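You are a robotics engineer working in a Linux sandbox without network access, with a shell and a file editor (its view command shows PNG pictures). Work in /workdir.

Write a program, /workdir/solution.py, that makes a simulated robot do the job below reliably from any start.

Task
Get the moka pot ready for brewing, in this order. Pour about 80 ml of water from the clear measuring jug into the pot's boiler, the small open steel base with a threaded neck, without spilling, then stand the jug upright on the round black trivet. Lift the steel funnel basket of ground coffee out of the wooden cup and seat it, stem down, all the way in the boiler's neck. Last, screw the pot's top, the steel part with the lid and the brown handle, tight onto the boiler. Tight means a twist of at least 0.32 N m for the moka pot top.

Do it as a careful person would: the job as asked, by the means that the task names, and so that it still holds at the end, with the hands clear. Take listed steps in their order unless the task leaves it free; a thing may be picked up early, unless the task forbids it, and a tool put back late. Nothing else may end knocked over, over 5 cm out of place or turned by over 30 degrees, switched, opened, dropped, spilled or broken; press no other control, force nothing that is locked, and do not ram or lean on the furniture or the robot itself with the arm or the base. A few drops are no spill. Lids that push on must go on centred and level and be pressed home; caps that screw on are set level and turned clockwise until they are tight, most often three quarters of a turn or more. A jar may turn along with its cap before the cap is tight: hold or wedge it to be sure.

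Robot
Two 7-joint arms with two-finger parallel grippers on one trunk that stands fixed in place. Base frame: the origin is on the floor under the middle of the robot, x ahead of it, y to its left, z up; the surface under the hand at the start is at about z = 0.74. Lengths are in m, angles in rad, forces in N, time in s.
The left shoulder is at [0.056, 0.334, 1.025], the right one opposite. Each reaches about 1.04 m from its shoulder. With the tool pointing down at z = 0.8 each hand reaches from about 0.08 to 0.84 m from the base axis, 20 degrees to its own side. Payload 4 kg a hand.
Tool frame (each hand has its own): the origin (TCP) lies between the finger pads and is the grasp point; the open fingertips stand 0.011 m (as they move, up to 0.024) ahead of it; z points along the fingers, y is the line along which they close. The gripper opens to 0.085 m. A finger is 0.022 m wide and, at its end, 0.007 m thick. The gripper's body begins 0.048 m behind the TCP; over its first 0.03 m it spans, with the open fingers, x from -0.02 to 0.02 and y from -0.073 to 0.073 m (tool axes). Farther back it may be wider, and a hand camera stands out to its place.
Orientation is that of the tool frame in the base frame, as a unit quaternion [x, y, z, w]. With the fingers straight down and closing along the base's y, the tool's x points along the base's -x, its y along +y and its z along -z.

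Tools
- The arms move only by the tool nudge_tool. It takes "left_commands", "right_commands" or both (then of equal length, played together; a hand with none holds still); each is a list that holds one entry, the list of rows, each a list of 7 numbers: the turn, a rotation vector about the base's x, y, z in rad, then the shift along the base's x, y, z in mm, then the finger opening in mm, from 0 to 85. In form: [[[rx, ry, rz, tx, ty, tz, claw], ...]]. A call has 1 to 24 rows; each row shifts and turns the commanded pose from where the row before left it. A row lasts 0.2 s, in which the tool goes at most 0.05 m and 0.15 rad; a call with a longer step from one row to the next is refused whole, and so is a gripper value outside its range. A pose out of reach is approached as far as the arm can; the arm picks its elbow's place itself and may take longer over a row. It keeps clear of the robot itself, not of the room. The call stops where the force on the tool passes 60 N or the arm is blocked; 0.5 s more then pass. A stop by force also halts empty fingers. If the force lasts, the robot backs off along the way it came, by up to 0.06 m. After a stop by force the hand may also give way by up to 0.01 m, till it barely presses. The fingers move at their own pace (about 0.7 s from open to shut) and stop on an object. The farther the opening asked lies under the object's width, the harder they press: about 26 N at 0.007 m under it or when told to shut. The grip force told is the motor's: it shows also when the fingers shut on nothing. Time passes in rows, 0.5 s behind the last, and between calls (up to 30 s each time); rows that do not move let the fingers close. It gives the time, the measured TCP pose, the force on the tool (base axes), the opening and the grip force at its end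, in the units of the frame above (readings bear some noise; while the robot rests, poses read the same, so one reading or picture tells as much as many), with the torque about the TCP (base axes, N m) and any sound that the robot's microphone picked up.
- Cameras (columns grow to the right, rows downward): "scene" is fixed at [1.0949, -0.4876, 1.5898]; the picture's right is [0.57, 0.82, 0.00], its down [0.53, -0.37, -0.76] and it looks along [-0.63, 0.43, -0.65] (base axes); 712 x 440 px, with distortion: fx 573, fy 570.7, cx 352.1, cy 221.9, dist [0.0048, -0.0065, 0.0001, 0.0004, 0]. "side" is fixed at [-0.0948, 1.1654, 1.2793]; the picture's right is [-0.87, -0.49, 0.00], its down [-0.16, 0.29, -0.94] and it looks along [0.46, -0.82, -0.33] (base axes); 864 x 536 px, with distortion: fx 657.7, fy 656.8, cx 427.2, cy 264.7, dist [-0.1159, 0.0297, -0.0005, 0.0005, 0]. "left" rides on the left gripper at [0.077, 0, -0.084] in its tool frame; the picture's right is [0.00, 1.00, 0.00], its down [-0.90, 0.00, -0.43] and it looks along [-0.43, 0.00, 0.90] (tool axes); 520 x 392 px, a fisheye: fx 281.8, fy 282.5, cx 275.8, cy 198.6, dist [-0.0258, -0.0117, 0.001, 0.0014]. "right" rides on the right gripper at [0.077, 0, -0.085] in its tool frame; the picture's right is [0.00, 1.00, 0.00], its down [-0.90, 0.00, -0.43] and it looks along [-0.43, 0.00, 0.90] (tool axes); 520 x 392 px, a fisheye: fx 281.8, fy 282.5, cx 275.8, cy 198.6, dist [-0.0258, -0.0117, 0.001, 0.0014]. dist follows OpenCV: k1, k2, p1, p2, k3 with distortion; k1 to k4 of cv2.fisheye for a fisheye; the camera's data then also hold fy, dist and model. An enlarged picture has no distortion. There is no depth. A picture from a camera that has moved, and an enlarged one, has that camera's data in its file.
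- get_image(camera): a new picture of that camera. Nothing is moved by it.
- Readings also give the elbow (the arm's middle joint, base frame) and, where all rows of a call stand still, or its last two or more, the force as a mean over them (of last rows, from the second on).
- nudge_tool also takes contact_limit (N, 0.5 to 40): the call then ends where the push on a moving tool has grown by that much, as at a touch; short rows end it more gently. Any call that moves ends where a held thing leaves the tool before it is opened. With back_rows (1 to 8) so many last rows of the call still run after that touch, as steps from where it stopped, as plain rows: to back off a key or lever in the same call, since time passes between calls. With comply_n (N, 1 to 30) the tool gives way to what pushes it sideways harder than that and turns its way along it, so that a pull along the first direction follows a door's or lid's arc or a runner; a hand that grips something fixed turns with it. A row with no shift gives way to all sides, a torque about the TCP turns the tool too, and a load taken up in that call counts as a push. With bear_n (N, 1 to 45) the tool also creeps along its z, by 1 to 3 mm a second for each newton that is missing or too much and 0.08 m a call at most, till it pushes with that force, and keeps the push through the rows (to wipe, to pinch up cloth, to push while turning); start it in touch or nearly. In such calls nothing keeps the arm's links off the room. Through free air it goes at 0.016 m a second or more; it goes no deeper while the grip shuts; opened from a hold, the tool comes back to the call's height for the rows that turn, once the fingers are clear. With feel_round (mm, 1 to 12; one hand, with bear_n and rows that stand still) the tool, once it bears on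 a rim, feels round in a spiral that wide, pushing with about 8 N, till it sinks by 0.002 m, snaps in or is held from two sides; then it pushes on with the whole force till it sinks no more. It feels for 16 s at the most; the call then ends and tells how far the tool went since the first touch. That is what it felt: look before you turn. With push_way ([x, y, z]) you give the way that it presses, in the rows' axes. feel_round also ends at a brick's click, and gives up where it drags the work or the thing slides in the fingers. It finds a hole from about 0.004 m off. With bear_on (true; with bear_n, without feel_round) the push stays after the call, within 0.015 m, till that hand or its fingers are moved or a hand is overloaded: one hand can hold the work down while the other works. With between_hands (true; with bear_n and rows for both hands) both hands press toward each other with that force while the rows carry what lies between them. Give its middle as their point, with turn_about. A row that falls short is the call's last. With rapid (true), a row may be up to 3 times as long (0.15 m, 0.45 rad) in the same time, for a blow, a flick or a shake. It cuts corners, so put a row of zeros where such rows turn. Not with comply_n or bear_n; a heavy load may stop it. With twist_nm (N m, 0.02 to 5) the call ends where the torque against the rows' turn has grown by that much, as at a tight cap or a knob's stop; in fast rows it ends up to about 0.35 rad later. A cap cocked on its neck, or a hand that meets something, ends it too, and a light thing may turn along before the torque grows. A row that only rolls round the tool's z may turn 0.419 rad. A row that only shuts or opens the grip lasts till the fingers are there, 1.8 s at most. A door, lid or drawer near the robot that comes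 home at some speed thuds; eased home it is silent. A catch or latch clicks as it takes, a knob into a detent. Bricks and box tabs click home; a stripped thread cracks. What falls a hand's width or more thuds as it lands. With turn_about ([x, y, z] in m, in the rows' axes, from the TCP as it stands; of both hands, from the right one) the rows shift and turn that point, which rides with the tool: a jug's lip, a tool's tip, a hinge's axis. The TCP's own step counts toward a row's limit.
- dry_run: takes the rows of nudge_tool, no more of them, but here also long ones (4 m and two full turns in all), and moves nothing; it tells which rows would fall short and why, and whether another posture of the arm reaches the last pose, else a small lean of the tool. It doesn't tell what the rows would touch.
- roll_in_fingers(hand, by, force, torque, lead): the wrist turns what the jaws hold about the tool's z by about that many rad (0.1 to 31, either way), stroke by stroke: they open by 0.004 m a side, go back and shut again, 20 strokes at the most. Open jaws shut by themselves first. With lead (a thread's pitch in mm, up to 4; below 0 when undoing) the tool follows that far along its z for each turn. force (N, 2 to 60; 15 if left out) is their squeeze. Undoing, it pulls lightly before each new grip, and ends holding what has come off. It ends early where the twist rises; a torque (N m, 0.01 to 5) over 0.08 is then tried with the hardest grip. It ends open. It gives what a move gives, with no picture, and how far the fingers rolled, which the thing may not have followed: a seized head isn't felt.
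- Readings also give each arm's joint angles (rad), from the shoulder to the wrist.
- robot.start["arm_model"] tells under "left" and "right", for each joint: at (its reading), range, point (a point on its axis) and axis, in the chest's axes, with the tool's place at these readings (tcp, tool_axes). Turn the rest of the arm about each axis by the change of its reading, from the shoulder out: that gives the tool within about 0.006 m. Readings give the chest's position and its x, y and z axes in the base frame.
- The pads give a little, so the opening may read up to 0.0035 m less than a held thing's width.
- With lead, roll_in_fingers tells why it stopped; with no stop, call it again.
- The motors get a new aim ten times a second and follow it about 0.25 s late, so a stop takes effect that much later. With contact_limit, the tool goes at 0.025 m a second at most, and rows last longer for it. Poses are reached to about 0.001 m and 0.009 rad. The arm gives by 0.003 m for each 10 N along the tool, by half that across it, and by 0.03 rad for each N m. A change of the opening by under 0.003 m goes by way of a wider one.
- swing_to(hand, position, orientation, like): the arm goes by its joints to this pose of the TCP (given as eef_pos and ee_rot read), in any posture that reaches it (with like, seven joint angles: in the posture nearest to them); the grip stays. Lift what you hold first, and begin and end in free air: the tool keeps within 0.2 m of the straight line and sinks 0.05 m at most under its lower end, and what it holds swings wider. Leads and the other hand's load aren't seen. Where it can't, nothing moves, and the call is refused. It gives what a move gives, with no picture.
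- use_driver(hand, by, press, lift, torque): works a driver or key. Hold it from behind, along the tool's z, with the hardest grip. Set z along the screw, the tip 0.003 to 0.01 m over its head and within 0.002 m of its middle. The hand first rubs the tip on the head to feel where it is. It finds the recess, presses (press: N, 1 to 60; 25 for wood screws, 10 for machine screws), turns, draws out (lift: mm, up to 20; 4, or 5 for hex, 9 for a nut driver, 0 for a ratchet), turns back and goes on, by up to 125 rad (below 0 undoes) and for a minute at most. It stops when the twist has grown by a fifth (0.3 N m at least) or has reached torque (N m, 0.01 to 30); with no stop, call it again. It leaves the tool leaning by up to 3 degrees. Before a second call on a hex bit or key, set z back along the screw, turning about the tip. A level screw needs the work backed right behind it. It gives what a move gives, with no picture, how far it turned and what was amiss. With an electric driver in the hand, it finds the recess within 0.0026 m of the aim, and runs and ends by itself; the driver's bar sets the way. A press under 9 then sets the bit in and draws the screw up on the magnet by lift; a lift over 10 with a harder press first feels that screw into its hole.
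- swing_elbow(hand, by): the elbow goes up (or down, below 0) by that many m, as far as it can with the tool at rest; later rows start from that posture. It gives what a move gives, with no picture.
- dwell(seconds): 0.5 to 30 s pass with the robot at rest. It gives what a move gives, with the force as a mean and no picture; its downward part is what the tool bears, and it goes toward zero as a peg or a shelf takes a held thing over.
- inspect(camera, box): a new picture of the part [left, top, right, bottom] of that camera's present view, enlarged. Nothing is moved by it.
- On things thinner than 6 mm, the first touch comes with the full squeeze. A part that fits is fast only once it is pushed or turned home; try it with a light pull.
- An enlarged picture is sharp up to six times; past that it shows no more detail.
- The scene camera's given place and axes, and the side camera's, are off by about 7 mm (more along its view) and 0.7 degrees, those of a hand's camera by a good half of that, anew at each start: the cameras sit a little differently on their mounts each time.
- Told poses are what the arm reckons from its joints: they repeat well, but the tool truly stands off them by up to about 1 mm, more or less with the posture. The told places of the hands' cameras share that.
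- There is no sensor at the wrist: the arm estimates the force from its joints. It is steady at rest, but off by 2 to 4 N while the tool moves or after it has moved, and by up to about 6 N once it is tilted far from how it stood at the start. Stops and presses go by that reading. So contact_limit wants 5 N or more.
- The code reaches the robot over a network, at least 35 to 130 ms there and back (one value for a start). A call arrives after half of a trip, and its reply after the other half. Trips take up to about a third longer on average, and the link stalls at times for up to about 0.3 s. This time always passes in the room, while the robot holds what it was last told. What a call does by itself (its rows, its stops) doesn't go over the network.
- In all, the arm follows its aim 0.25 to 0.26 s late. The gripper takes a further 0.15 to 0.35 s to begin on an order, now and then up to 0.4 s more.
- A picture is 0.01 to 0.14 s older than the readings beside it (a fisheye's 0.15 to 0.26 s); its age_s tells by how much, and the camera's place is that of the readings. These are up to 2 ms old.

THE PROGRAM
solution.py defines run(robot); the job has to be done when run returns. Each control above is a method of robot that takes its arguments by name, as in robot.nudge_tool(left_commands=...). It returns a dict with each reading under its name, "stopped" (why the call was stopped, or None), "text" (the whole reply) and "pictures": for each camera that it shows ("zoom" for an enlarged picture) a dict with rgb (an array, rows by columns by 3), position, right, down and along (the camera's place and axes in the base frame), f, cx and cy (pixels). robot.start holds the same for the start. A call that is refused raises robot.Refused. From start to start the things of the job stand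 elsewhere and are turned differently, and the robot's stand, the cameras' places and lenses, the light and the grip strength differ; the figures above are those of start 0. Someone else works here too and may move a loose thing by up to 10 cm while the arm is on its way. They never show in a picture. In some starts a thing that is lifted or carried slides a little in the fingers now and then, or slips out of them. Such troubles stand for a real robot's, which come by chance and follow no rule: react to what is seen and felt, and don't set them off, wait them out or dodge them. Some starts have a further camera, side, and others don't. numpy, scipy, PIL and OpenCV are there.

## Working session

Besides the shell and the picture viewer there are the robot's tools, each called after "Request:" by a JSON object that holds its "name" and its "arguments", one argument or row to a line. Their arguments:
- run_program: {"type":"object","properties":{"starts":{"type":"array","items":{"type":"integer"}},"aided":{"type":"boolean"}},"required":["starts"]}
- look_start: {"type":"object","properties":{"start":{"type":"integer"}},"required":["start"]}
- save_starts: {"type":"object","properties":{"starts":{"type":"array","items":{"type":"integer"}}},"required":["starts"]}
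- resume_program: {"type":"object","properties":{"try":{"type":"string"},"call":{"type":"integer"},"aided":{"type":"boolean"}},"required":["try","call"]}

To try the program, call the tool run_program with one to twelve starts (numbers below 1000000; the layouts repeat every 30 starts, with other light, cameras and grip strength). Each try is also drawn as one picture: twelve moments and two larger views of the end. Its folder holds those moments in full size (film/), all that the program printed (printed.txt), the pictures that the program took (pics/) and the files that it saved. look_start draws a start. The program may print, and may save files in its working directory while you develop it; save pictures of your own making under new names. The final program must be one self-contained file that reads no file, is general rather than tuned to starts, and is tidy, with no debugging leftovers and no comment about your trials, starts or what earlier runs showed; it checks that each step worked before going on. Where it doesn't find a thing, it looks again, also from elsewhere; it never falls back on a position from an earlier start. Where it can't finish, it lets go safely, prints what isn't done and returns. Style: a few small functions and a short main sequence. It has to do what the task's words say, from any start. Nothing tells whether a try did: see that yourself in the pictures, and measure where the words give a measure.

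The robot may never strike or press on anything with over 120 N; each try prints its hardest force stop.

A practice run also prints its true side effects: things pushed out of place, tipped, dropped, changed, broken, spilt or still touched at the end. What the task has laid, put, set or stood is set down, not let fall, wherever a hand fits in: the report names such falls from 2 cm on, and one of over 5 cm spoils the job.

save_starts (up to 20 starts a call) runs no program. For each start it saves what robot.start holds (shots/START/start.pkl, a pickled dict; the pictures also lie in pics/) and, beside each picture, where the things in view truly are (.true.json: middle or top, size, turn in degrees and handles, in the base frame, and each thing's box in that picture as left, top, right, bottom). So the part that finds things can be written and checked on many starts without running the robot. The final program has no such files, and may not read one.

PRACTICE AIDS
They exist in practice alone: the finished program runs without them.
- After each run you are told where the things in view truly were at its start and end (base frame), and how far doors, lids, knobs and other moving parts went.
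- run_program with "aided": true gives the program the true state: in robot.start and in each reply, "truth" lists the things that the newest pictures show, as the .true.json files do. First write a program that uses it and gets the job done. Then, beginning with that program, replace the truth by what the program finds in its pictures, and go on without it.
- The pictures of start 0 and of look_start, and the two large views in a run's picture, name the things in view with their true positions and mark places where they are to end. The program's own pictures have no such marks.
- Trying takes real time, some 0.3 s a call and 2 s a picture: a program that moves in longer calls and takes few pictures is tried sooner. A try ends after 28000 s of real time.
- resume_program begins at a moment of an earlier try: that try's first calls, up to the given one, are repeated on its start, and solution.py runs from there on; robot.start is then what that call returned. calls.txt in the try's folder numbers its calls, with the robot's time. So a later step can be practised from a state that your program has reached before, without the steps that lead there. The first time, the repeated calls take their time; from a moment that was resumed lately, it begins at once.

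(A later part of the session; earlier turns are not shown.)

```bash
cd /workdir && cat src/f_pot.py
```

```text
# ---------------------------------------------------------------- the funnel

TIP_EDGE = np.array([-0.011, 0, 0.0204])        # the lower edge of slanting fingertips, tool frame
ON_PADS = TIP_EDGE + [0.0076, 0, -0.0076]       # where they pinch the flange: as far in as the cup's rim allows
ON_TIPS = np.array([-0.005, 0, 0.018])          # where they pinch only its lip
FUNNEL_CLEAR = TABLE + 0.146                    # the flange's height at which the stem passes over the cup's rim
BASKET_EDGE = np.array([0.025, 0, -0.023])      # the front of the basket's lower edge, from the flange's middle
SEATED = 0.002 * UP                             # the flange over the neck's edge


def slant_burden(bench, pose, lift):
    """The cost of a slanting tool pose at the cup, which wants the wrist well bent, and of a lift from there."""
    arm = bench.right
    return arm.burden([pose, pose + UP * lift], bench.pillars("funnel")) + 6 * max(0, 0.55 + arm.posture(pose)[5])


def funnel_grasp(bench, funnel):
    """A pinch across the flange, so slanting that the camera can tell how the funnel tilts in it."""
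    def cost(grasp):
        over, askew, along = funnel.R[:, 2] @ grasp.R
        off_slant = abs(math.atan2(over, -along) - deg(66))
        return slant_burden(bench, grasp, 0.07) + 12 * abs(askew) + 8 * max(0, off_slant - deg(7))
    return min((Pose.putting(ON_PADS, funnel.p, pointing(way, deg(lean)))
                for way in np.radians(np.arange(-32, 150, 4)) for lean in (50, 60, 70, 78)), key=cost)


def lip_grasp(bench, cup):
    """A slanting pinch on the raised lip of the funnel that lies in the cup."""
    plans = []
    for angles in product(range(-45, 46, 15), (-90, 90), (40, 50, 60), range(-30, 31, 15)):
        off_top, side, slant, cant = np.radians(angles)
        R = tipped(off_top + side) @ spin([cant, 0, 0]) @ pointing(0, slant)
        grasp = cup @ LYING @ Pose.putting(ON_TIPS, -FLANGE_RADII[1] * heading(off_top), R)
        plans.append((slant_burden(bench, grasp, 0.03) + 0.3 * crowding([grasp], BALLS["hand"][2:], [[*cup.p, 0.04]])
                      + off_top ** 2 + 4 * cant ** 2 + 4 * (slant - 0.8) ** 2, grasp))
    return min(plans, key=lambda plan: plan[0])[1]


def stand_funnel_up(bench):
    """If the funnel has fallen over in its cup, lift it by its lip and lean it on the cup's rim again."""
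    arm, mouth = bench.right, Pose(at_height(bench.places["funnel"].p, TABLE + CUP_HEIGHT))
    cup, score = fit([arm.look(mouth.p, 0.07)], match_lying_funnel, mouth, [0.026, 0.026, 0, 0, 0, math.pi], lever=0.02)
    if score < 0.5:
        return
    bench.lost.discard("funnel")
    grasp, lying = lip_grasp(bench, cup), cup @ LYING
    arm.opening = 18.0
    arm.fly(grasp + 0.025 * lying.R[:, 2], floor=0.9, step=0.02)
    arm.go(grasp, step=0.004, contact_limit=12)
    arm.grip(0)
    if 0.002 < arm.width < 0.009:
        arm.held, turns = arm.pose.inverse() @ lying, [Pose(R=tipped(deg(angle))) for angle in range(0, 360, 15)]
        stand = min((arm.placing(cup @ way @ STANDING @ turn) for way in turns for turn in turns),
                    key=lambda pose: slant_burden(bench, pose, 0.025) + 10 * apart(pose, arm.pose))
        arm.move(arm.pose + UP * 0.028, stand + UP * 0.025, step=0.006, turn=0.07)
        arm.move(stand, step=0.003, contact_limit=10)
        bench.places["funnel"] = arm.load()
    arm.let_go(14, arm.pose + UP * 0.05)


def see_funnel(arm, expected):
    seen, score = settle_funnel(arm.look(expected.p, 0.045), expected, 0.006)
    if score < 0.45:
        raise Setback("cannot make out the funnel")
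    return seen


def see_held_funnel(arm):
    arm.check_grip()
    arm.held = arm.pose.inverse() @ see_funnel(arm, arm.load())


def lift_funnel(arm):
    """Raise the funnel straight up till its stem is clear."""
    arm.go(arm.pose + UP * max(0, FUNNEL_CLEAR - arm.load().p[2]), step=0.012)
    see_held_funnel(arm)


def levelled(arm, place, azimuth, tilt=0.0, own_point=(0, 0, 0)):
    """The tool pose, fingers toward the azimuth, that has the held funnel upright or tipped forward at the place."""
    facing = Pose(R=tipped(-bearing(arm.held.R[0] + arm.held.R[2])))
    return arm.placing(Pose.putting(own_point, place, tipped(azimuth, tilt)) @ facing)


def take_funnel(bench):
    arm = bench.right
    arm.opening = 64.0

    def lookout(funnel):
        grasp = funnel_grasp(bench, funnel)
        return grasp + (0.07 * UP - 0.04 * grasp.R[:, 2])
    try:
        funnel = bench.close_in(arm, "funnel", lookout)
    except Setback:
        stand_funnel_up(bench)
        raise
    bench.scan(arm, arm.look(), "jar", funnel.p, [0.14, 0.14])
    if apart(lookout(funnel), arm.pose) > 0.05:
        funnel = bench.close_in(arm, "funnel", lookout)
    grasp = funnel_grasp(bench, funnel)
    arm.fly(grasp + UP * 0.025, floor=0.9, step=0.02)
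    bench.make_sure(arm, "funnel")
    arm.go(grasp, step=0.004, contact_limit=12)
    arm.shut_on("funnel", funnel)
    lift_funnel(arm)


def plan_funnel(bench, neck):
    """Which way the fingers are to point at the boiler, and from where the camera sees it past the funnel."""
    arm, pillars = bench.right, bench.pillars("boiler", "funnel")
    eye = arm.held.inverse() @ EYE
    short = 2 * FLANGE_RADII[1] + 0.075 * (norm(eye[:2]) + FLANGE_RADII[1]) / eye[2]

    def lookout(azimuth):
        return levelled(arm, neck.p + 0.075 * UP - short * heading(azimuth), azimuth)

    def cost(azimuth):
        hand = [lookout(azimuth), levelled(arm, neck.p, azimuth)]
        return arm.burden(hand, pillars) + crowding([hand[0] @ arm.held], BALLS["funnel"], pillars) + 0.1 * azimuth
    azimuth = min(np.radians(np.arange(30, 180, 10)), key=cost)
    return azimuth, lookout(azimuth)


def dip_funnel(arm, neck, azimuth):
    """Dip the basket's front edge into the neck and push it to the wall, which centres the boiler; then right it."""
    def dipped(ahead, depth, tilt):
        edge = neck + (BASKET_EDGE[0] + ahead / 1000) * heading(azimuth) - depth / 1000 * UP
        return levelled(arm, edge, azimuth, deg(tilt), BASKET_EDGE)
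    arm.move(dipped(-3, -4, 12), step=0.005, turn=0.06)
    arm.move(dipped(-3, 3, 12), dipped(1.5, 4, 12), step=0.0015)
    see_held_funnel(arm)
    arm.move(dipped(1.5, 4, 9), dipped(2.5, 4.5, 3), dipped(2.3, 6, 0), step=0.002, turn=0.03)
    spare = (arm.pose @ TIP_EDGE)[2] - neck[2] - 0.0025
    arm.move(arm.pose + UP * -spare, step=0.002, contact_limit=10)
    see_held_funnel(arm)


def lower_funnel(bench, azimuth):
    """Lower the funnel into the neck till the fingertips are at it, beginning anew if it catches on the rim."""
    arm = bench.right
    for _ in range(4):
        neck = bench.places["boiler"].p
        arm.go(levelled(arm, neck + UP * 0.042, azimuth), step=0.005, contact_limit=10)
        see_held_funnel(arm)
        seen, score = fit([arm.look(neck, 0.045)], match_near_neck, Pose(neck, tipped(azimuth + math.pi)),
                          [0.004, 0.004, 0, 0, 0, 0], 0.001)
        neck = seen.p if score > 0.5 else neck
        dip_funnel(arm, neck, azimuth)
        bench.places["boiler"] = Pose(neck + 0.002 * heading(azimuth))
        if arm.load().tilt() < deg(4) and arm.load().p[2] < neck[2] + 0.02:
            return
        arm.move(arm.pose + UP * 0.015, step=0.004)
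    raise Setback("the funnel does not go into the boiler's neck")


def insert_funnel(bench):
    """Line the funnel up over the boiler's neck, lower it and let it settle."""
    arm = bench.right
    if not arm.holding:
        take_funnel(bench)
    boiler = bench.close_in(arm, "boiler", lambda neck: plan_funnel(bench, neck)[1])
    azimuth = plan_funnel(bench, boiler)[0]
    see_held_funnel(arm)
    arm.go(levelled(arm, boiler.p + UP * 0.075, azimuth), step=0.02)
    try:
        lower_funnel(bench, azimuth)
    except Setback:
        if arm.holding:             # if not, it has slipped out over the neck, and is looked for there
            raise
    del bench.places["funnel"]
    arm.let_go(66, arm.pose + UP * 0.03)


def seat_funnel(bench):
    """Put the funnel in, see that it is all the way in, and press its flange home with the fingertips if not."""
    if "funnel" in bench.places:
        insert_funnel(bench)
    arm, home = bench.right, bench.places["boiler"] + SEATED
    for _ in range(3):
        arm.go(Pose.putting(TIP_EDGE, home.p + UP * 0.035, arm.pose.R), step=0.01)
        funnel = see_funnel(arm, home + UP * 0.004)
        place = at_height(funnel.p, home.p[2])
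        if funnel.p[2] < place[2] + 0.004 and funnel.tilt() < deg(5):
            return bench.note("boiler", Pose(place), KINDS["funnel"]._replace(settle=None))
        if funnel.p[2] > place[2] + 0.011 and funnel.tilt() > deg(12):
            bench.note("funnel", funnel)
            break
        arm.grip(50)
        arm.move(Pose.putting(TIP_EDGE, place - UP * 0.005, arm.pose.R), step=0.003, contact_limit=10)
    raise Setback("the funnel does not go all the way in")


# ---------------------------------------------------------------- the top

PINCH = Pose([0, 0, -0.016], pointing(0))       # the tool in the frame of the lid, and the lid in the tool's
FOOT = -LID_HEIGHT * UP
LID_SEEN = Pose([0, 0, 0.0008], tipped(0, deg(-1.2)))       # a held lid's dome hides a little of its far edge
SCREWED_HEIGHT = 0.0795                         # the lid over the funnel's flange
STROKE, LEAST_TURN = 2.6, 3.6                   # the last joint's way to either side; the thread binds after more
PRESS, LAST_PRESS, TIGHT = 45.0, 54.0, 0.34     # N, N, and N m more than the free-running thread takes
CLOCKWISE = np.array([0, 0, -0.1, 0, 0, 0])


def over_lid(arm, place, roll=0.0):
    """The tool upright at the pinch on a lid at the place, with the last joint at the roll."""
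    return Pose(place, tipped(arm.plane(Pose(place) @ PINCH) + roll)) @ PINCH


def pinch_top(bench, arm):
    """Pinch the top across its lid, clear of the handle and the spout, with room to turn it clockwise."""
    arm.opening = 85.0

    def grasp(top):
        grasps = [top @ Pose(R=tipped(deg(azimuth))) @ PINCH for azimuth in (0, -20, 20, 180, 160, 200)]
        return min(grasps, key=lambda pose: abs(arm.roll_at(pose) - 1.8) + 1.5 * abs(pose.R[:, 0] @ top.R[:, 1]))

    def lookout(top):
        R, across = grasp(top).R, heading(arm.plane(grasp(top)) - math.pi / 2)
        return min((Pose(top.p + UP * 0.12, spin(deg(lean) * across) @ R) for lean in (0, 15)), key=arm.strain)
    top = bench.close_in(arm, "top", lookout)
    arm.fly(grasp(top) + top.R[:, 2] * 0.05, floor=0.9, step=0.02)
    bench.make_sure(arm, "top")
    arm.go(grasp(top), step=0.004, contact_limit=12)
    arm.shut_on("top", top)


def see_held_top(arm):
    """Note how the top lies in the fingers."""
    arm.check_grip()
    top, lid = arm.load(), arm.pose @ (PINCH + 0.014 * UP)
    view = arm.look(lid @ (0.007 * UP), 0.06)
    rough, _ = fit([view], match_held_top, lid, [0.006, 0.002, 0.018, 0, 0.45, 0], 0.002, 0.04, drag=(0, 0.15))
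    seen, score = fit([view], match_lid, rough, [0.003, 0.001, 0.004, 0, 0.1, 0], 0.001, 0.04)
    if score < 0.33:
        raise Setback("cannot make out the top in the hand")
    seen = seen @ LID_SEEN @ Pose(R=tipped(bearing(lid.R.T @ top.R[:, 0])))
    if norm(seen @ FOOT - top @ FOOT) > 0.003:
        arm.held = arm.pose.inverse() @ seen
    if arm.held.p[2] > -0.005 or arm.held.tilt() < deg(168):
        raise Setback("the top has slid far in the fingers")


def take_top(bench, arm):
    pinch_top(bench, arm)
    arm.go(arm.placing(arm.load().upright(at_height(arm.load().p, TABLE + LID_HEIGHT + 0.022))), step=0.006, turn=0.06)
    see_held_top(arm)


def park_top(bench, arm, *other):
    """Stand the top on a free spot of the table near where it is, one that the other hand reaches too."""
    here = arm.load().upright(at_height(arm.load().p, TABLE + LID_HEIGHT))

    def cost(top):
        return (sum(hand.burden([over_lid(hand, top.p)], bench.pillars("top")) for hand in (arm, *other))
                + crowding([top], [[0, 0, -0.045, 0.08]], bench.pillars("top"))
                + 2 * norm(top.p - here.p) + 100 * max(0, NEAR_EDGE - top.p[0]))
    top = min((here + shift for shift in nearby(0.05, 0.1, 0.15, 0.2)), key=cost)
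    bench.bring(arm, arm.placing(top + UP * 0.022))
    arm.move(arm.placing(top + UP * -0.015), step=0.003, contact_limit=10)
    arm.move(arm.pose + UP * 0.002)
    bench.note("top", top)
    arm.let_go(85, arm.pose @ Pose(-0.08 * UP))


def top_lookout(bench, arm, neck):
    """From where, with the top low beside the boiler, the camera sees the funnel in it."""
    pillars, lid = bench.pillars("top"), at_height(neck.p, TABLE + LID_HEIGHT + 0.022)

    def cost(pose):
        return (arm.burden([pose], pillars) + crowding([pose @ arm.held], BALLS["top"], pillars)
                + 2 * norm(pose.p - arm.pose.p) + 0.1 * abs(arm.roll_at(pose) - arm.roll)
                + 30 * max(0, NEAR_EDGE - pose.p[0]))
    besides = [over_lid(arm, lid, roll) @ Pose([-0.055, aside, 0])
               for roll in np.linspace(-0.4, STROKE, 11) for aside in (-0.095, 0.095)]
    return min((arm.placing((pose @ arm.held).upright(at_height(pose.p, lid[2]))) for pose in besides), key=cost)


def set_top_on(bench, arm):
    """Lower the top over the boiler's neck and press it onto the thread; says whether it went on."""
    neck = bench.close_in(arm, "boiler", lambda neck: top_lookout(bench, arm, neck))

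    def over(lift):
        return arm.placing(arm.load().upright(neck.p + UP * (LID_HEIGHT + lift)))
    see_held_top(arm)
    arm.go(Pose(at_height(arm.pose.p, over(0.015).p[2]), over(0.015).R), over(0.015), step=0.018)
    see_held_top(arm)
    touched = arm.move(over(0.012), over(-0.022), step=0.003, contact_limit=10)
    for search in ({}, {"feel_round": 4}) if touched else ():
        arm.send([np.zeros(6)] * 3, bear_n=10, **search)
        see_held_top(arm)
        if abs(arm.load().p[2] - neck.p[2] - SCREWED_HEIGHT - 0.003) < 0.005:
            return True
    arm.move(over(0.02), step=0.01)
    return False


def leave_top_on(bench, arm):
    height = bench.places["boiler"].p[2] + SCREWED_HEIGHT
    bench.note("top", arm.load().upright(at_height(arm.load().p, height)))
    arm.let_go(85, arm.pose + UP * 0.06)


def put_top_on(bench):
    """Set the top on the boiler with the hand that can turn it there, the other one passing it if need be."""
    arm, other = bench.right, bench.left
    if arm.strain(over_lid(arm, bench.places["boiler"].p + UP * LID_HEIGHT)) > 0.88:
        arm, other = other, arm
    if not (arm.holding or other.holding) and arm.strain(over_lid(arm, bench.places["top"].p)) > 0.88:
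        take_top(bench, other)
    if other.holding:
        park_top(bench, other, arm)
    other.rest()
    if not arm.holding:
        take_top(bench, arm)
    if not set_top_on(bench, arm):
        park_top(bench, arm)
        raise Setback("the top does not go onto the boiler's neck")
    bench.screwer, bench.turned, bench.twists = arm, 0.0, []
    if arm.pose.tilt() < deg(178.5):
        leave_top_on(bench, arm)


def stroke(bench, arm):
    """Turn the top clockwise as far as the wrist goes, pressing the boiler onto the table; says whether it binds."""
    while arm.roll > 0.2 - STROKE:
        start = arm.pose
        arm.send([CLOCKWISE] * 4, bear_n=PRESS if bench.turned > 1.2 else 15)
        bench.turned += wrap(bearing(start.R[:, 0]) - bearing(arm.pose.R[:, 0]))
        bench.twists.append(arm.torque[2])
        arm.check_grip()
        if len(bench.twists) > 5 and np.mean(bench.twists[-3:]) - np.median(bench.twists[:-3][:12]) > TIGHT:
            return True
    return False


def screw_top(bench):
    if not bench.screwer:
        put_top_on(bench)
    arm = bench.screwer
    for _ in range(4):
        if not arm.holding:
            pinch_top(bench, arm)
        bound = stroke(bench, arm)
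        if bound and bench.turned < LEAST_TURN:
            arm.send([-CLOCKWISE] * int(10 * bench.turned), bear_n=10)
            arm.go(arm.pose + UP * 0.04, step=0.005)
            bench.screwer = None
            raise Setback("the top has gone on askew")
        if bound:
            arm.send([[0, 0, 0, 0, 0, -np.clip((LAST_PRESS - arm.force[2]) * 0.3, 0, 3.5)], *[CLOCKWISE] * 3])
        leave_top_on(bench, arm)
        if bound:
            return
    raise Setback("the top does not come tight")


# ---------------------------------------------------------------- the job

def put_down(bench, arm):
    """Leave what the hand holds where it is safe."""
    if arm.holding == "jug":
        park_jug(bench, arm)
    elif arm.holding == "funnel":
        home = arm.placing(bench.places["funnel"])
        bench.bring(arm, home + UP * 0.07)
        arm.move(home, step=0.003, contact_limit=10)
        arm.let_go(66, arm.pose + UP * 0.07)
    elif arm.holding == "top":
        (leave_top_on if bench.screwer else park_top)(bench, arm)


def recover(bench, arm):
    """After a setback: put down what the hand no longer holds well, and lift an empty hand off its work."""
    if arm.holding == "handle":
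        arm.holding = None
    if arm.holding:
        try:
            {"jug": Arm.check_grip, "funnel": lift_funnel, "top": see_held_top}[arm.holding](arm)
        except Setback:
            put_down(bench, arm)
    if not arm.holding:
        arm.let_go(85, Pose(at_height(arm.pose.p, max(arm.pose.p[2], 0.95)), arm.pose.R))


def attempt(bench, step, tries=8):
    """Do a step, looking for what is missing and beginning anew after a setback; says whether it is done."""
    for count in range(tries):
        try:
            for arm in (bench.left, bench.right) if count else ():
                recover(bench, arm)
            if bench.lost:
                bench.survey()
            step(bench)
            return True
        except (Setback, bench.robot.Refused) as setback:
            print("Setback:", setback)
        if bench.vain_searches > 2:
            break
    return False


def leave(bench, arm):
    """Let go safely and take the hand out of the way."""
    for _ in range(3):
        try:
            recover(bench, arm)
            put_down(bench, arm)
            return arm.rest()
        except (Setback, bench.robot.Refused) as setback:
            print("Setback:", setback)


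STEPS = [
    ("checking the left camera", lambda bench: bench.true_up_camera(bench.left)),
    ("checking the right camera", lambda bench: bench.true_up_camera(bench.right)),
    ("pouring the water", pour_water),
    ("standing the jug on the trivet", stand_jug),
    ("seating the funnel in the boiler", seat_funnel),
    ("screwing the top on", screw_top),
]


def run(robot):
    bench, steps = Bench(robot), list(STEPS)
    while steps and attempt(bench, steps[0][1]):
        steps.pop(0)
    for arm in (bench.left, bench.right):
        leave(bench, arm)
    print("Not done: " + ", ".join(name for name, _ in steps) if steps else "The moka pot is ready.")
```

```bash
cd /workdir && awk 'length>120{print FILENAME": "FNR}' solution.py; wc -l solution.py; grep -n -i -E "truth|pickle|open\(|debug|imwrite|start [0-9]" solution.py; python -m pyflakes solution.py; cp solution.py solution_final_v1.py
```

```text
1398 solution.py
python3.13: No module named pyflakes
```

Request:
{"name": "run_program", "arguments": {
  "starts": [1024,1025,1026,1027,1028,1029,1030,1031,1032,1033,1034,1035]
}}

```text
start 1024: the program ran to its end; ended at 426 s after 252 calls; force stops 0; side effects: none; picture: runs/064_start1024/film.png
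truly, at the start (base frame, m): measuring jug middle [0.378, -0.146, 0.812], turned 170.0 degrees; moka boiler middle [0.32, 0.078, 0.771], turned 41.0 degrees; trivet top [0.317, 0.404, 0.754], turned 149.0 degrees; coffee funnel basket middle [0.742, 0.104, 0.8], turned -33.0 degrees; moka boiler neck top [0.318, 0.076, 0.746], turned 168.0 degrees; moka pot lid middle [0.53, -0.15, 0.836], turned to -0.0 degrees (shut 0.0, open 112.0); moka pot top middle [0.53, -0.131, 0.787], turned -90.0 degrees; trivet middle [0.317, 0.404, 0.747], turned 149.0 degrees; steel measuring spoon middle [0.537, -0.332, 0.743], turned 75.0 degrees; jar lid middle [0.731, 0.208, 0.863], turned 8.0 degrees; tall tumbler middle [0.71, -0.31, 0.798], turned -90.0 degrees; coffee bean jar middle [0.731, 0.208, 0.805], turned 8.0 degrees
truly, at the end (base frame, m): measuring jug middle [0.309, 0.392, 0.827], turned -143.0 degrees; moka boiler middle [0.326, 0.085, 0.771], turned -20.0 degrees; trivet top [0.317, 0.404, 0.754], turned 149.0 degrees; coffee funnel basket middle [0.323, 0.087, 0.775], turned -59.0 degrees; moka boiler neck top [0.323, 0.086, 0.746], turned 107.0 degrees; frother switch middle [0.525, -0.56, 0.769], slid to 0.0 (shut 0.0, open 0.008)
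truly, parts that move: moka pot lid turns from 0 (shut) to 112 (open) degrees: -0 at the start, -0 to -0 on the way, -0 at the end; frother switch slides from 0 (shut) to 8 (open) mm: 0 at the start, 0 to 0 on the way, 0 at the end; mill crank turns from 0 (shut) to 360 (open) degrees: -0 at the start, -0 to -0 on the way, -0 at the end
The boiler holds about 83 ml of water.
The moka pot is ready.

start 1025: the program ran to its end; ended at 413 s after 253 calls; force stops 0; side effects: none; picture: runs/064_start1025/film.png
truly, at the start (base frame, m): measuring jug middle [0.32, -0.549, 0.812], turned 177.0 degrees; moka boiler middle [0.428, 0.003, 0.771], turned -12.0 degrees; trivet top [0.362, 0.47, 0.754], turned -165.0 degrees; coffee funnel basket middle [0.742, 0.054, 0.8], turned -33.0 degrees; moka boiler neck top [0.425, 0.004, 0.746], turned 114.0 degrees; moka pot lid middle [0.53, -0.2, 0.836], turned to -0.0 degrees (shut 0.0, open 112.0); moka pot top middle [0.53, -0.181, 0.787], turned -90.0 degrees; jar lid middle [0.731, 0.158, 0.863], turned 8.0 degrees; steel measuring spoon middle [0.537, -0.382, 0.743], turned 75.0 degrees
truly, at the end (base frame, m): measuring jug middle [0.346, 0.466, 0.827], turned -167.0 degrees; moka boiler middle [0.431, 0.012, 0.771], turned -77.0 degrees; trivet top [0.362, 0.47, 0.754], turned -165.0 degrees; coffee funnel basket middle [0.431, 0.015, 0.775], turned -84.0 degrees; moka boiler neck top [0.43, 0.015, 0.746], turned 49.0 degrees; frother switch middle [0.525, -0.61, 0.769], slid to 0.0 (shut 0.0, open 0.008); trivet middle [0.362, 0.47, 0.747], turned -165.0 degrees
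truly, parts that move: moka pot lid turns from 0 (shut) to 112 (open) degrees: -0 at the start, -0.1 to -0 on the way, -0 at the end; frother switch slides from 0 (shut) to 8 (open) mm: 0 at the start, 0 to 0 on the way, 0 at the end; frother whisk turns from 0 (shut) to 360 (open) degrees: -0 at the start, -0 to -0 on the way, -0 at the end; mill crank turns from 0 (shut) to 360 (open) degrees: -0 at the start, -0 to -0 on the way, -0 at the end
The boiler holds about 81 ml of water.
The moka pot is ready.

start 1026: the program ran to its end; ended at 414 s after 240 calls; force stops 0; side effects: none; picture: runs/064_start1026/film.png
truly, at the start (base frame, m): measuring jug middle [0.409, -0.455, 0.812], turned -24.0 degrees; moka boiler middle [0.379, -0.085, 0.771], turned 106.0 degrees; trivet top [0.418, 0.17, 0.754], turned 85.0 degrees; coffee funnel basket middle [0.792, 0.104, 0.8], turned -33.0 degrees; moka boiler neck top [0.38, -0.088, 0.746], turned -127.0 degrees; trivet middle [0.418, 0.17, 0.747], turned 85.0 degrees; moka pot lid middle [0.58, -0.15, 0.836], turned to -0.0 degrees (shut 0.0, open 112.0); steel measuring spoon middle [0.587, -0.333, 0.743], turned 75.0 degrees; moka pot top middle [0.58, -0.131, 0.787], turned -90.0 degrees; frother switch middle [0.575, -0.56, 0.769], slid to 0.0 (shut 0.0, open 0.008); battery milk frother middle [0.575, -0.549, 0.753], turned -90.0 degrees; jar lid middle [0.781, 0.208, 0.863], turned 8.0 degrees; teaspoon middle [0.645, -0.44, 0.747], turned -80.0 degrees; espresso cup middle [0.73, -0.42, 0.768], turned -120.0 degrees; tall tumbler middle [0.76, -0.31, 0.798], turned -90.0 degrees
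truly, at the end (base frame, m): measuring jug middle [0.402, 0.178, 0.827], turned 177.0 degrees; moka boiler middle [0.388, -0.079, 0.771], turned 35.0 degrees; trivet top [0.418, 0.17, 0.754], turned 85.0 degrees; coffee funnel basket middle [0.385, -0.081, 0.775], turned -77.0 degrees; moka boiler neck top [0.385, -0.081, 0.746], turned 162.0 degrees
truly, parts that move: moka pot lid turns from 0 (shut) to 112 (open) degrees: -0 at the start, -0 to -0 on the way, -0 at the end; frother switch slides from 0 (shut) to 8 (open) mm: 0 at the start, 0 to 0 on the way, 0 at the end; frother whisk turns from 0 (shut) to 360 (open) degrees: -0 at the start, -0 to -0 on the way, -0 at the end; hot plate dial turns from -170 (shut) to 0 (open) degrees: -170 at the start, -170 to -170 on the way, -170 at the end; mill crank turns from 0 (shut) to 360 (open) degrees: -0 at the start, -0 to -0 on the way, -0 at the end
The boiler holds about 81 ml of water.
The moka pot is ready.

start 1027: the program ran to its end; ended at 432 s after 253 calls; force stops 0; side effects: none; picture: runs/064_start1027/film.png
truly, at the start (base frame, m): measuring jug middle [0.375, -0.312, 0.812], turned -68.0 degrees; moka boiler middle [0.316, -0.03, 0.771], turned 18.0 degrees; trivet top [0.506, 0.445, 0.754], turned 86.0 degrees; coffee funnel basket middle [0.792, 0.054, 0.8], turned -33.0 degrees; moka boiler neck top [0.313, -0.031, 0.746], turned 145.0 degrees; moka pot lid middle [0.58, -0.2, 0.836], turned to -0.0 degrees (shut 0.0, open 112.0); moka pot top middle [0.58, -0.181, 0.787], turned -90.0 degrees; steel measuring spoon middle [0.587, -0.383, 0.743], turned 75.0 degrees; jar lid middle [0.781, 0.158, 0.863], turned 8.0 degrees
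truly, at the end (base frame, m): measuring jug middle [0.491, 0.449, 0.827], turned 173.0 degrees; moka boiler middle [0.323, -0.027, 0.771], turned -52.0 degrees; trivet top [0.506, 0.445, 0.754], turned 86.0 degrees; coffee funnel basket middle [0.321, -0.025, 0.775], turned -61.0 degrees; moka boiler neck top [0.321, -0.024, 0.746], turned 75.0 degrees
truly, parts that move: moka pot lid turns from 0 (shut) to 112 (open) degrees: -0 at the start, -0 to -0 on the way, -0 at the end; frother switch slides from 0 (shut) to 8 (open) mm: 0 at the start, 0 to 0 on the way, 0 at the end; frother whisk turns from 0 (shut) to 360 (open) degrees: -0 at the start, -0 to -0 on the way, -0 at the end; mill crank turns from 0 (shut) to 360 (open) degrees: -0 at the start, -0 to -0 on the way, -0 at the end
The boiler holds about 81 ml of water.
The moka pot is ready.

start 1028: the program ran to its end; ended at 408 s after 231 calls; force stops 0; side effects: none; picture: runs/064_start1028/film.png
truly, at the start (base frame, m): measuring jug middle [0.366, -0.209, 0.812], turned 141.0 degrees; moka boiler middle [0.307, -0.035, 0.771], turned -111.0 degrees; trivet top [0.352, 0.29, 0.754], turned 34.0 degrees; coffee funnel basket middle [0.742, 0.154, 0.8], turned -33.0 degrees; moka boiler neck top [0.308, -0.032, 0.746], turned 16.0 degrees; moka pot lid middle [0.53, -0.1, 0.836], turned to -0.0 degrees (shut 0.0, open 112.0); moka pot top middle [0.53, -0.081, 0.787], turned -90.0 degrees; steel measuring spoon middle [0.537, -0.282, 0.743], turned 75.0 degrees; trivet middle [0.352, 0.29, 0.747], turned 34.0 degrees; jar lid middle [0.731, 0.258, 0.863], turned 8.0 degrees; tall tumbler middle [0.71, -0.26, 0.798], turned -90.0 degrees; teaspoon middle [0.595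, -0.39, 0.747], turned -80.0 degrees; espresso cup middle [0.68, -0.37, 0.768], turned -120.0 degrees; coffee bean jar middle [0.731, 0.258, 0.805], turned 8.0 degrees
truly, at the end (base frame, m): measuring jug middle [0.338, 0.292, 0.827], turned 164.0 degrees; moka boiler middle [0.31, -0.022, 0.771], turned -158.0 degrees; trivet top [0.352, 0.29, 0.754], turned 34.0 degrees; coffee funnel basket middle [0.313, -0.021, 0.775], turned -43.0 degrees; moka boiler neck top [0.313, -0.021, 0.746], turned -31.0 degrees
truly, parts that move: moka pot lid turns from 0 (shut) to 112 (open) degrees: -0 at the start, -0 to -0 on the way, -0 at the end; frother switch slides from 0 (shut) to 8 (open) mm: 0 at the start, 0 to 0 on the way, 0 at the end; frother whisk turns from 0 (shut) to 360 (open) degrees: -0 at the start, -0 to -0 on the way, -0 at the end; mill crank turns from 0 (shut) to 360 (open) degrees: -0 at the start, -0 to -0 on the way, -0 at the end
The boiler holds about 76 ml of water.
The moka pot is ready.

start 1029: the program ran to its end; ended at 420 s after 243 calls; force stops 0; side effects: none; picture: runs/064_start1029/film.png
truly, at the start (base frame, m): measuring jug middle [0.354, -0.185, 0.812], turned 147.0 degrees; moka boiler middle [0.357, -0.005, 0.771], turned 69.0 degrees; trivet top [0.402, 0.214, 0.754], turned 62.0 degrees; coffee funnel basket middle [0.792, 0.054, 0.8], turned -33.0 degrees; moka boiler neck top [0.356, -0.008, 0.746], turned -164.0 degrees; trivet middle [0.402, 0.214, 0.747], turned 62.0 degrees; moka pot lid middle [0.58, -0.2, 0.836], turned to -0.0 degrees (shut 0.0, open 112.0); moka pot top middle [0.58, -0.181, 0.787], turned -90.0 degrees; jar lid middle [0.781, 0.158, 0.863], turned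 8.0 degrees
truly, at the end (base frame, m): measuring jug middle [0.386, 0.22, 0.827], turned 171.0 degrees; moka boiler middle [0.366, 0.005, 0.771], turned 7.0 degrees; trivet top [0.402, 0.214, 0.754], turned 62.0 degrees; coffee funnel basket middle [0.363, 0.004, 0.775], turned -66.0 degrees; moka boiler neck top [0.363, 0.004, 0.746], turned 133.0 degrees
truly, parts that move: moka pot lid turns from 0 (shut) to 112 (open) degrees: -0 at the start, -0 to -0 on the way, -0 at the end; frother switch slides from 0 (shut) to 8 (open) mm: 0 at the start, 0 to 0 on the way, 0 at the end; mill crank turns from 0 (shut) to 360 (open) degrees: -0 at the start, -0 to -0 on the way, -0 at the end
The boiler holds about 79 ml of water.
The moka pot is ready.

start 1030: the program ran to its end; ended at 433 s after 244 calls; force stops 0; side effects: none; picture: runs/064_start1030/film.png
truly, at the start (base frame, m): measuring jug middle [0.355, -0.396, 0.812], turned 47.0 degrees; moka boiler middle [0.269, -0.08, 0.771], turned 167.0 degrees; trivet top [0.486, 0.391, 0.754], turned 107.0 degrees; coffee funnel basket middle [0.742, 0.054, 0.8], turned -33.0 degrees; moka boiler neck top [0.272, -0.081, 0.746], turned -66.0 degrees; moka pot lid middle [0.53, -0.2, 0.836], turned to -0.0 degrees (shut 0.0, open 112.0); moka pot top middle [0.53, -0.181, 0.787], turned -90.0 degrees; steel measuring spoon middle [0.537, -0.382, 0.743], turned 75.0 degrees; tall tumbler middle [0.71, -0.36, 0.798], turned -90.0 degrees; jar lid middle [0.731, 0.158, 0.863], turned 8.0 degrees; espresso cup middle [0.68, -0.47, 0.768], turned -120.0 degrees; teaspoon middle [0.595, -0.49, 0.747], turned -80.0 degrees; coffee bean jar middle [0.731, 0.158, 0.805], turned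 8.0 degrees; trivet middle [0.486, 0.391, 0.747], turned 107.0 degrees
truly, at the end (base frame, m): measuring jug middle [0.47, 0.389, 0.827], turned -172.0 degrees; moka boiler middle [0.275, -0.071, 0.771], turned 120.0 degrees; trivet top [0.486, 0.391, 0.754], turned 107.0 degrees; coffee funnel basket middle [0.277, -0.074, 0.775], turned -29.0 degrees; moka boiler neck top [0.277, -0.074, 0.746], turned -113.0 degrees; frother switch middle [0.525, -0.61, 0.769], slid to 0.0 (shut 0.0, open 0.008)
truly, parts that move: moka pot lid turns from 0 (shut) to 112 (open) degrees: -0 at the start, -0 to -0 on the way, -0 at the end; frother switch slides from 0 (shut) to 8 (open) mm: 0 at the start, 0 to 0 on the way, 0 at the end; frother whisk turns from 0 (shut) to 360 (open) degrees: -0 at the start, -0 to -0 on the way, -0 at the end; mill crank turns from 0 (shut) to 360 (open) degrees: -0 at the start, -0 to -0 on the way, -0 at the end
The boiler holds about 78 ml of water.
The moka pot is ready.

start 1031: the program ran to its end; ended at 418 s after 251 calls; force stops 0; side effects: none; picture: runs/064_start1031/film.png
truly, at the start (base frame, m): measuring jug middle [0.373, -0.131, 0.812], turned 150.0 degrees; moka boiler middle [0.317, 0.103, 0.771], turned -133.0 degrees; trivet top [0.421, 0.473, 0.754], turned 8.0 degrees; coffee funnel basket middle [0.792, 0.104, 0.8], turned -33.0 degrees; moka boiler neck top [0.319, 0.105, 0.746], turned -6.0 degrees; moka pot lid middle [0.58, -0.15, 0.836], turned to -0.0 degrees (shut 0.0, open 112.0); moka pot top middle [0.58, -0.131, 0.787], turned -90.0 degrees; trivet middle [0.421, 0.473, 0.747], turned 8.0 degrees; steel measuring spoon middle [0.587, -0.332, 0.743], turned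 75.0 degrees; jar lid middle [0.781, 0.208, 0.863], turned 8.0 degrees
truly, at the end (base frame, m): measuring jug middle [0.405, 0.468, 0.827], turned -160.0 degrees; moka boiler middle [0.322, 0.114, 0.771], turned 164.0 degrees; trivet top [0.421, 0.473, 0.754], turned 8.0 degrees; coffee funnel basket middle [0.325, 0.113, 0.775], turned -61.0 degrees; moka boiler neck top [0.325, 0.113, 0.746], turned -69.0 degrees
truly, parts that move: moka pot lid turns from 0 (shut) to 112 (open) degrees: -0 at the start, -0 to -0 on the way, -0 at the end; frother switch slides from 0 (shut) to 8 (open) mm: 0 at the start, 0 to 0 on the way, 0 at the end; mill crank turns from 0 (shut) to 360 (open) degrees: -0 at the start, -0 to -0 on the way, -0 at the end
The boiler holds about 82 ml of water.
The moka pot is ready.

start 1032: the program ran to its end; ended at 414 s after 250 calls; force stops 0; side effects: none; picture: runs/064_start1032/film.png
truly, at the start (base frame, m): measuring jug middle [0.474, -0.379, 0.812], turned -175.0 degrees; moka boiler middle [0.364, 0.095, 0.771], turned -177.0 degrees; trivet top [0.449, 0.371, 0.754], turned 167.0 degrees; coffee funnel basket middle [0.842, 0.104, 0.8], turned -33.0 degrees; moka boiler neck top [0.367, 0.095, 0.746], turned -51.0 degrees; trivet middle [0.449, 0.371, 0.747], turned 167.0 degrees; moka pot lid middle [0.63, -0.15, 0.836], turned to -0.0 degrees (shut 0.0, open 112.0); moka pot top middle [0.63, -0.131, 0.787], turned -90.0 degrees; jar lid middle [0.831, 0.208, 0.863], turned 8.0 degrees; steel measuring spoon middle [0.637, -0.333, 0.743], turned 75.0 degrees; coffee bean jar middle [0.831, 0.208, 0.805], turned 8.0 degrees
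truly, at the end (base frame, m): measuring jug middle [0.435, 0.377, 0.827], turned 158.0 degrees; moka boiler middle [0.379, 0.101, 0.771], turned 115.0 degrees; trivet top [0.449, 0.371, 0.754], turned 167.0 degrees; coffee funnel basket middle [0.381, 0.098, 0.775], turned -65.0 degrees; moka boiler neck top [0.381, 0.098, 0.746], turned -118.0 degrees
truly, parts that move: moka pot lid turns from 0 (shut) to 112 (open) degrees: -0 at the start, -0 to -0 on the way, -0 at the end; frother switch slides from 0 (shut) to 8 (open) mm: 0 at the start, 0 to 0 on the way, 0 at the end; frother whisk turns from 0 (shut) to 360 (open) degrees: -0 at the start, -0 to -0 on the way, -0 at the end; mill crank turns from 0 (shut) to 360 (open) degrees: -0 at the start, -0 to -0 on the way, -0 at the end
The boiler holds about 87 ml of water.
The moka pot is ready.

start 1033: the program ran to its end; ended at 684 s after 442 calls; force stops 0; side effects: none; picture: runs/064_start1033/film.png
truly, at the start (base frame, m): measuring jug middle [0.487, -0.456, 0.812], turned -54.0 degrees; moka boiler middle [0.4, 0.042, 0.771], turned -28.0 degrees; trivet top [0.46, 0.214, 0.754], turned -109.0 degrees; coffee funnel basket middle [0.842, 0.154, 0.8], turned -33.0 degrees; moka boiler neck top [0.397, 0.044, 0.746], turned 98.0 degrees; moka pot lid middle [0.63, -0.1, 0.836], turned to -0.0 degrees (shut 0.0, open 112.0); trivet middle [0.46, 0.214, 0.747], turned -109.0 degrees; moka pot top middle [0.63, -0.081, 0.787], turned -90.0 degrees; steel measuring spoon middle [0.637, -0.283, 0.743], turned 75.0 degrees; jar lid middle [0.831, 0.258, 0.863], turned 8.0 degrees; coffee bean jar middle [0.831, 0.258, 0.805], turned 8.0 degrees; tall tumbler middle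 [0.81, -0.26, 0.798], turned -90.0 degrees; teaspoon middle [0.695, -0.39, 0.747], turned -80.0 degrees; wooden grounds cup middle [0.837, 0.151, 0.778], turned -70.0 degrees; frother switch middle [0.625, -0.51, 0.769], slid to 0.0 (shut 0.0, open 0.008); battery milk frother middle [0.625, -0.499, 0.753], turned -90.0 degrees
truly, at the end (base frame, m): measuring jug middle [0.447, 0.223, 0.827], turned 137.0 degrees; moka boiler middle [0.396, 0.058, 0.771], turned -100.0 degrees; trivet top [0.46, 0.214, 0.754], turned -109.0 degrees; coffee funnel basket middle [0.397, 0.061, 0.775], turned -73.0 degrees; moka boiler neck top [0.397, 0.061, 0.746], turned 26.0 degrees
truly, parts that move: moka pot lid turns from 0 (shut) to 112 (open) degrees: -0 at the start, -0 to -0 on the way, -0 at the end; frother switch slides from 0 (shut) to 8 (open) mm: 0 at the start, 0 to 0 on the way, 0 at the end; frother whisk turns from 0 (shut) to 360 (open) degrees: -0 at the start, -0 to -0 on the way, -0 at the end; hot plate dial turns from -170 (shut) to 0 (open) degrees: -170 at the start, -170 to -170 on the way, -170 at the end; mill crank turns from 0 (shut) to 360 (open) degrees: -0 at the start, -0 to -0 on the way, -0 at the end
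The boiler holds about 78 ml of water.
Setback: the funnel is not in the fingers
Setback: the right hand does not get where it should (the way is out of reach)
Setback: lost sight of the funnel
Setback: lost sight of the funnel
Setback: cannot make out the funnel
Setback: the funnel does not go all the way in
Setback: the top has slid far in the fingers
The moka pot is ready.

start 1034: the program ran to its end; ended at 412 s after 252 calls; force stops 0; side effects: none; picture: runs/064_start1034/film.png
truly, at the start (base frame, m): measuring jug middle [0.377, -0.282, 0.812], turned -65.0 degrees; moka boiler middle [0.39, 0.105, 0.771], turned -144.0 degrees; trivet top [0.335, 0.518, 0.754], turned -92.0 degrees; coffee funnel basket middle [0.792, 0.154, 0.8], turned -33.0 degrees; moka boiler neck top [0.393, 0.107, 0.746], turned -18.0 degrees; moka pot lid middle [0.58, -0.1, 0.836], turned to -0.0 degrees (shut 0.0, open 112.0); moka pot top middle [0.58, -0.081, 0.787], turned -90.0 degrees; trivet middle [0.335, 0.518, 0.747], turned -92.0 degrees; jar lid middle [0.781, 0.258, 0.863], turned 8.0 degrees; steel measuring spoon middle [0.587, -0.283, 0.743], turned 75.0 degrees; coffee bean jar middle [0.781, 0.258, 0.805], turned 8.0 degrees
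truly, at the end (base frame, m): measuring jug middle [0.319, 0.519, 0.827], turned -178.0 degrees; moka boiler middle [0.402, 0.117, 0.771], turned 148.0 degrees; trivet top [0.335, 0.518, 0.754], turned -92.0 degrees; coffee funnel basket middle [0.405, 0.116, 0.775], turned -73.0 degrees; moka boiler neck top [0.405, 0.115, 0.746], turned -86.0 degrees; trivet middle [0.335, 0.518, 0.747], turned -92.0 degrees
truly, parts that move: moka pot lid turns from 0 (shut) to 112 (open) degrees: -0 at the start, -0 to -0 on the way, -0 at the end; frother switch slides from 0 (shut) to 8 (open) mm: 0 at the start, 0 to 0 on the way, 0 at the end; frother whisk turns from 0 (shut) to 360 (open) degrees: -0 at the start, -0 to -0 on the way, -0 at the end; mill crank turns from 0 (shut) to 360 (open) degrees: -0 at the start, -0 to -0 on the way, -0 at the end
The boiler holds about 81 ml of water.
The moka pot is ready.

start 1035: the program ran to its end; ended at 406 s after 241 calls; force stops 0; side effects: none; picture: runs/064_start1035/film.png
truly, at the start (base frame, m): measuring jug middle [0.448, -0.453, 0.812], turned 25.0 degrees; moka boiler middle [0.379, -0.076, 0.771], turned 69.0 degrees; trivet top [0.413, 0.227, 0.754], turned 126.0 degrees; coffee funnel basket middle [0.842, 0.104, 0.8], turned -33.0 degrees; moka boiler neck top [0.378, -0.079, 0.746], turned -164.0 degrees; moka pot lid middle [0.63, -0.15, 0.836], turned to -0.0 degrees (shut 0.0, open 112.0); trivet middle [0.413, 0.227, 0.747], turned 126.0 degrees; moka pot top middle [0.63, -0.131, 0.787], turned -90.0 degrees; steel measuring spoon middle [0.637, -0.333, 0.743], turned 75.0 degrees; frother switch middle [0.625, -0.56, 0.769], slid to 0.0 (shut 0.0, open 0.008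); battery milk frother middle [0.625, -0.549, 0.753], turned -90.0 degrees; teaspoon middle [0.695, -0.44, 0.747], turned -80.0 degrees
truly, at the end (base frame, m): measuring jug middle [0.402, 0.237, 0.827], turned 149.0 degrees; moka boiler middle [0.388, -0.072, 0.771], turned -3.0 degrees; trivet top [0.413, 0.227, 0.754], turned 126.0 degrees; coffee funnel basket middle [0.385, -0.073, 0.775], turned -70.0 degrees; moka boiler neck top [0.385, -0.072, 0.746], turned 124.0 degrees
truly, parts that move: moka pot lid turns from 0 (shut) to 112 (open) degrees: -0 at the start, -0 to -0 on the way, -0 at the end; frother switch slides from 0 (shut) to 8 (open) mm: 0 at the start, 0 to 0 on the way, 0 at the end; frother whisk turns from 0 (shut) to 360 (open) degrees: -0 at the start, -0 to -0 on the way, -0 at the end; mill crank turns from 0 (shut) to 360 (open) degrees: -0 at the start, -0 to -0 on the way, -0 at the end
The boiler holds about 78 ml of water.
The moka pot is ready.
```

View /workdir/runs/064_start1033/film.png

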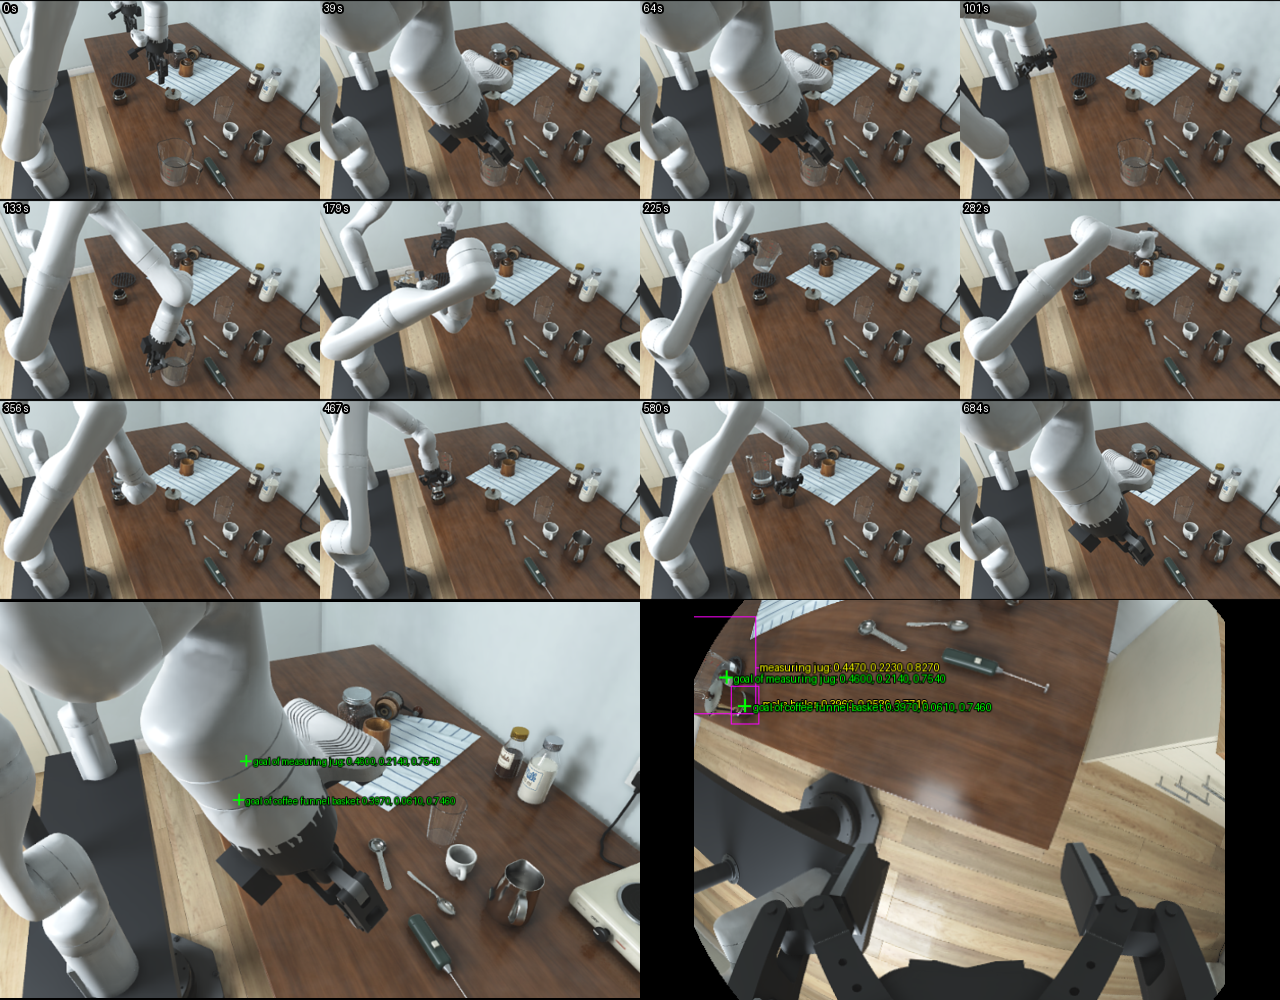

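```bash
cd /workdir && ls runs/064_start1033 runs/064_start1033/film && cat runs/064_start1033/printed.txt && sed -n 140,445p runs/064_start1033/calls.txt | cut -c1-110 | head -20; ls runs/064_start1033/pics | wc -l
```

```text
runs/064_start1033:
calls.txt
film
film.png
pics
printed.txt
solution.py

runs/064_start1033/film:
00_0s.png
01_39s.png
02_64s.png
03_101s.png
04_133s.png
05_179s.png
06_225s.png
07_282s.png
08_356s.png
09_467s.png
10_580s.png
11_684s.png
The boiler holds about 78 ml of water.
Setback: the funnel is not in the fingers
Setback: the right hand does not get where it should (the way is out of reach)
Setback: lost sight of the funnel
Setback: lost sight of the funnel
Setback: cannot make out the funnel
Setback: the funnel does not go all the way in
Setback: the top has slid far in the fingers
The moka pot is ready.
140 226.4 s swing_elbow
141 232.1 s nudge_tool
142 233.5 s nudge_tool
143 235.5 s nudge_tool
144 236.6 s nudge_tool
145 237.8 s nudge_tool
146 239.3 s nudge_tool
147 241.3 s nudge_tool
148 243.0 s nudge_tool
149 243.1 s inspect
150 244.4 s nudge_tool
151 253.3 s swing_to
152 254.6 s nudge_tool
153 254.7 s inspect
154 254.9 s get_image
155 255.0 s inspect
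156 255.3 s dry_run
157 257.9 s nudge_tool
158 258.0 s inspect
159 260.2 s nudge_tool
276
```

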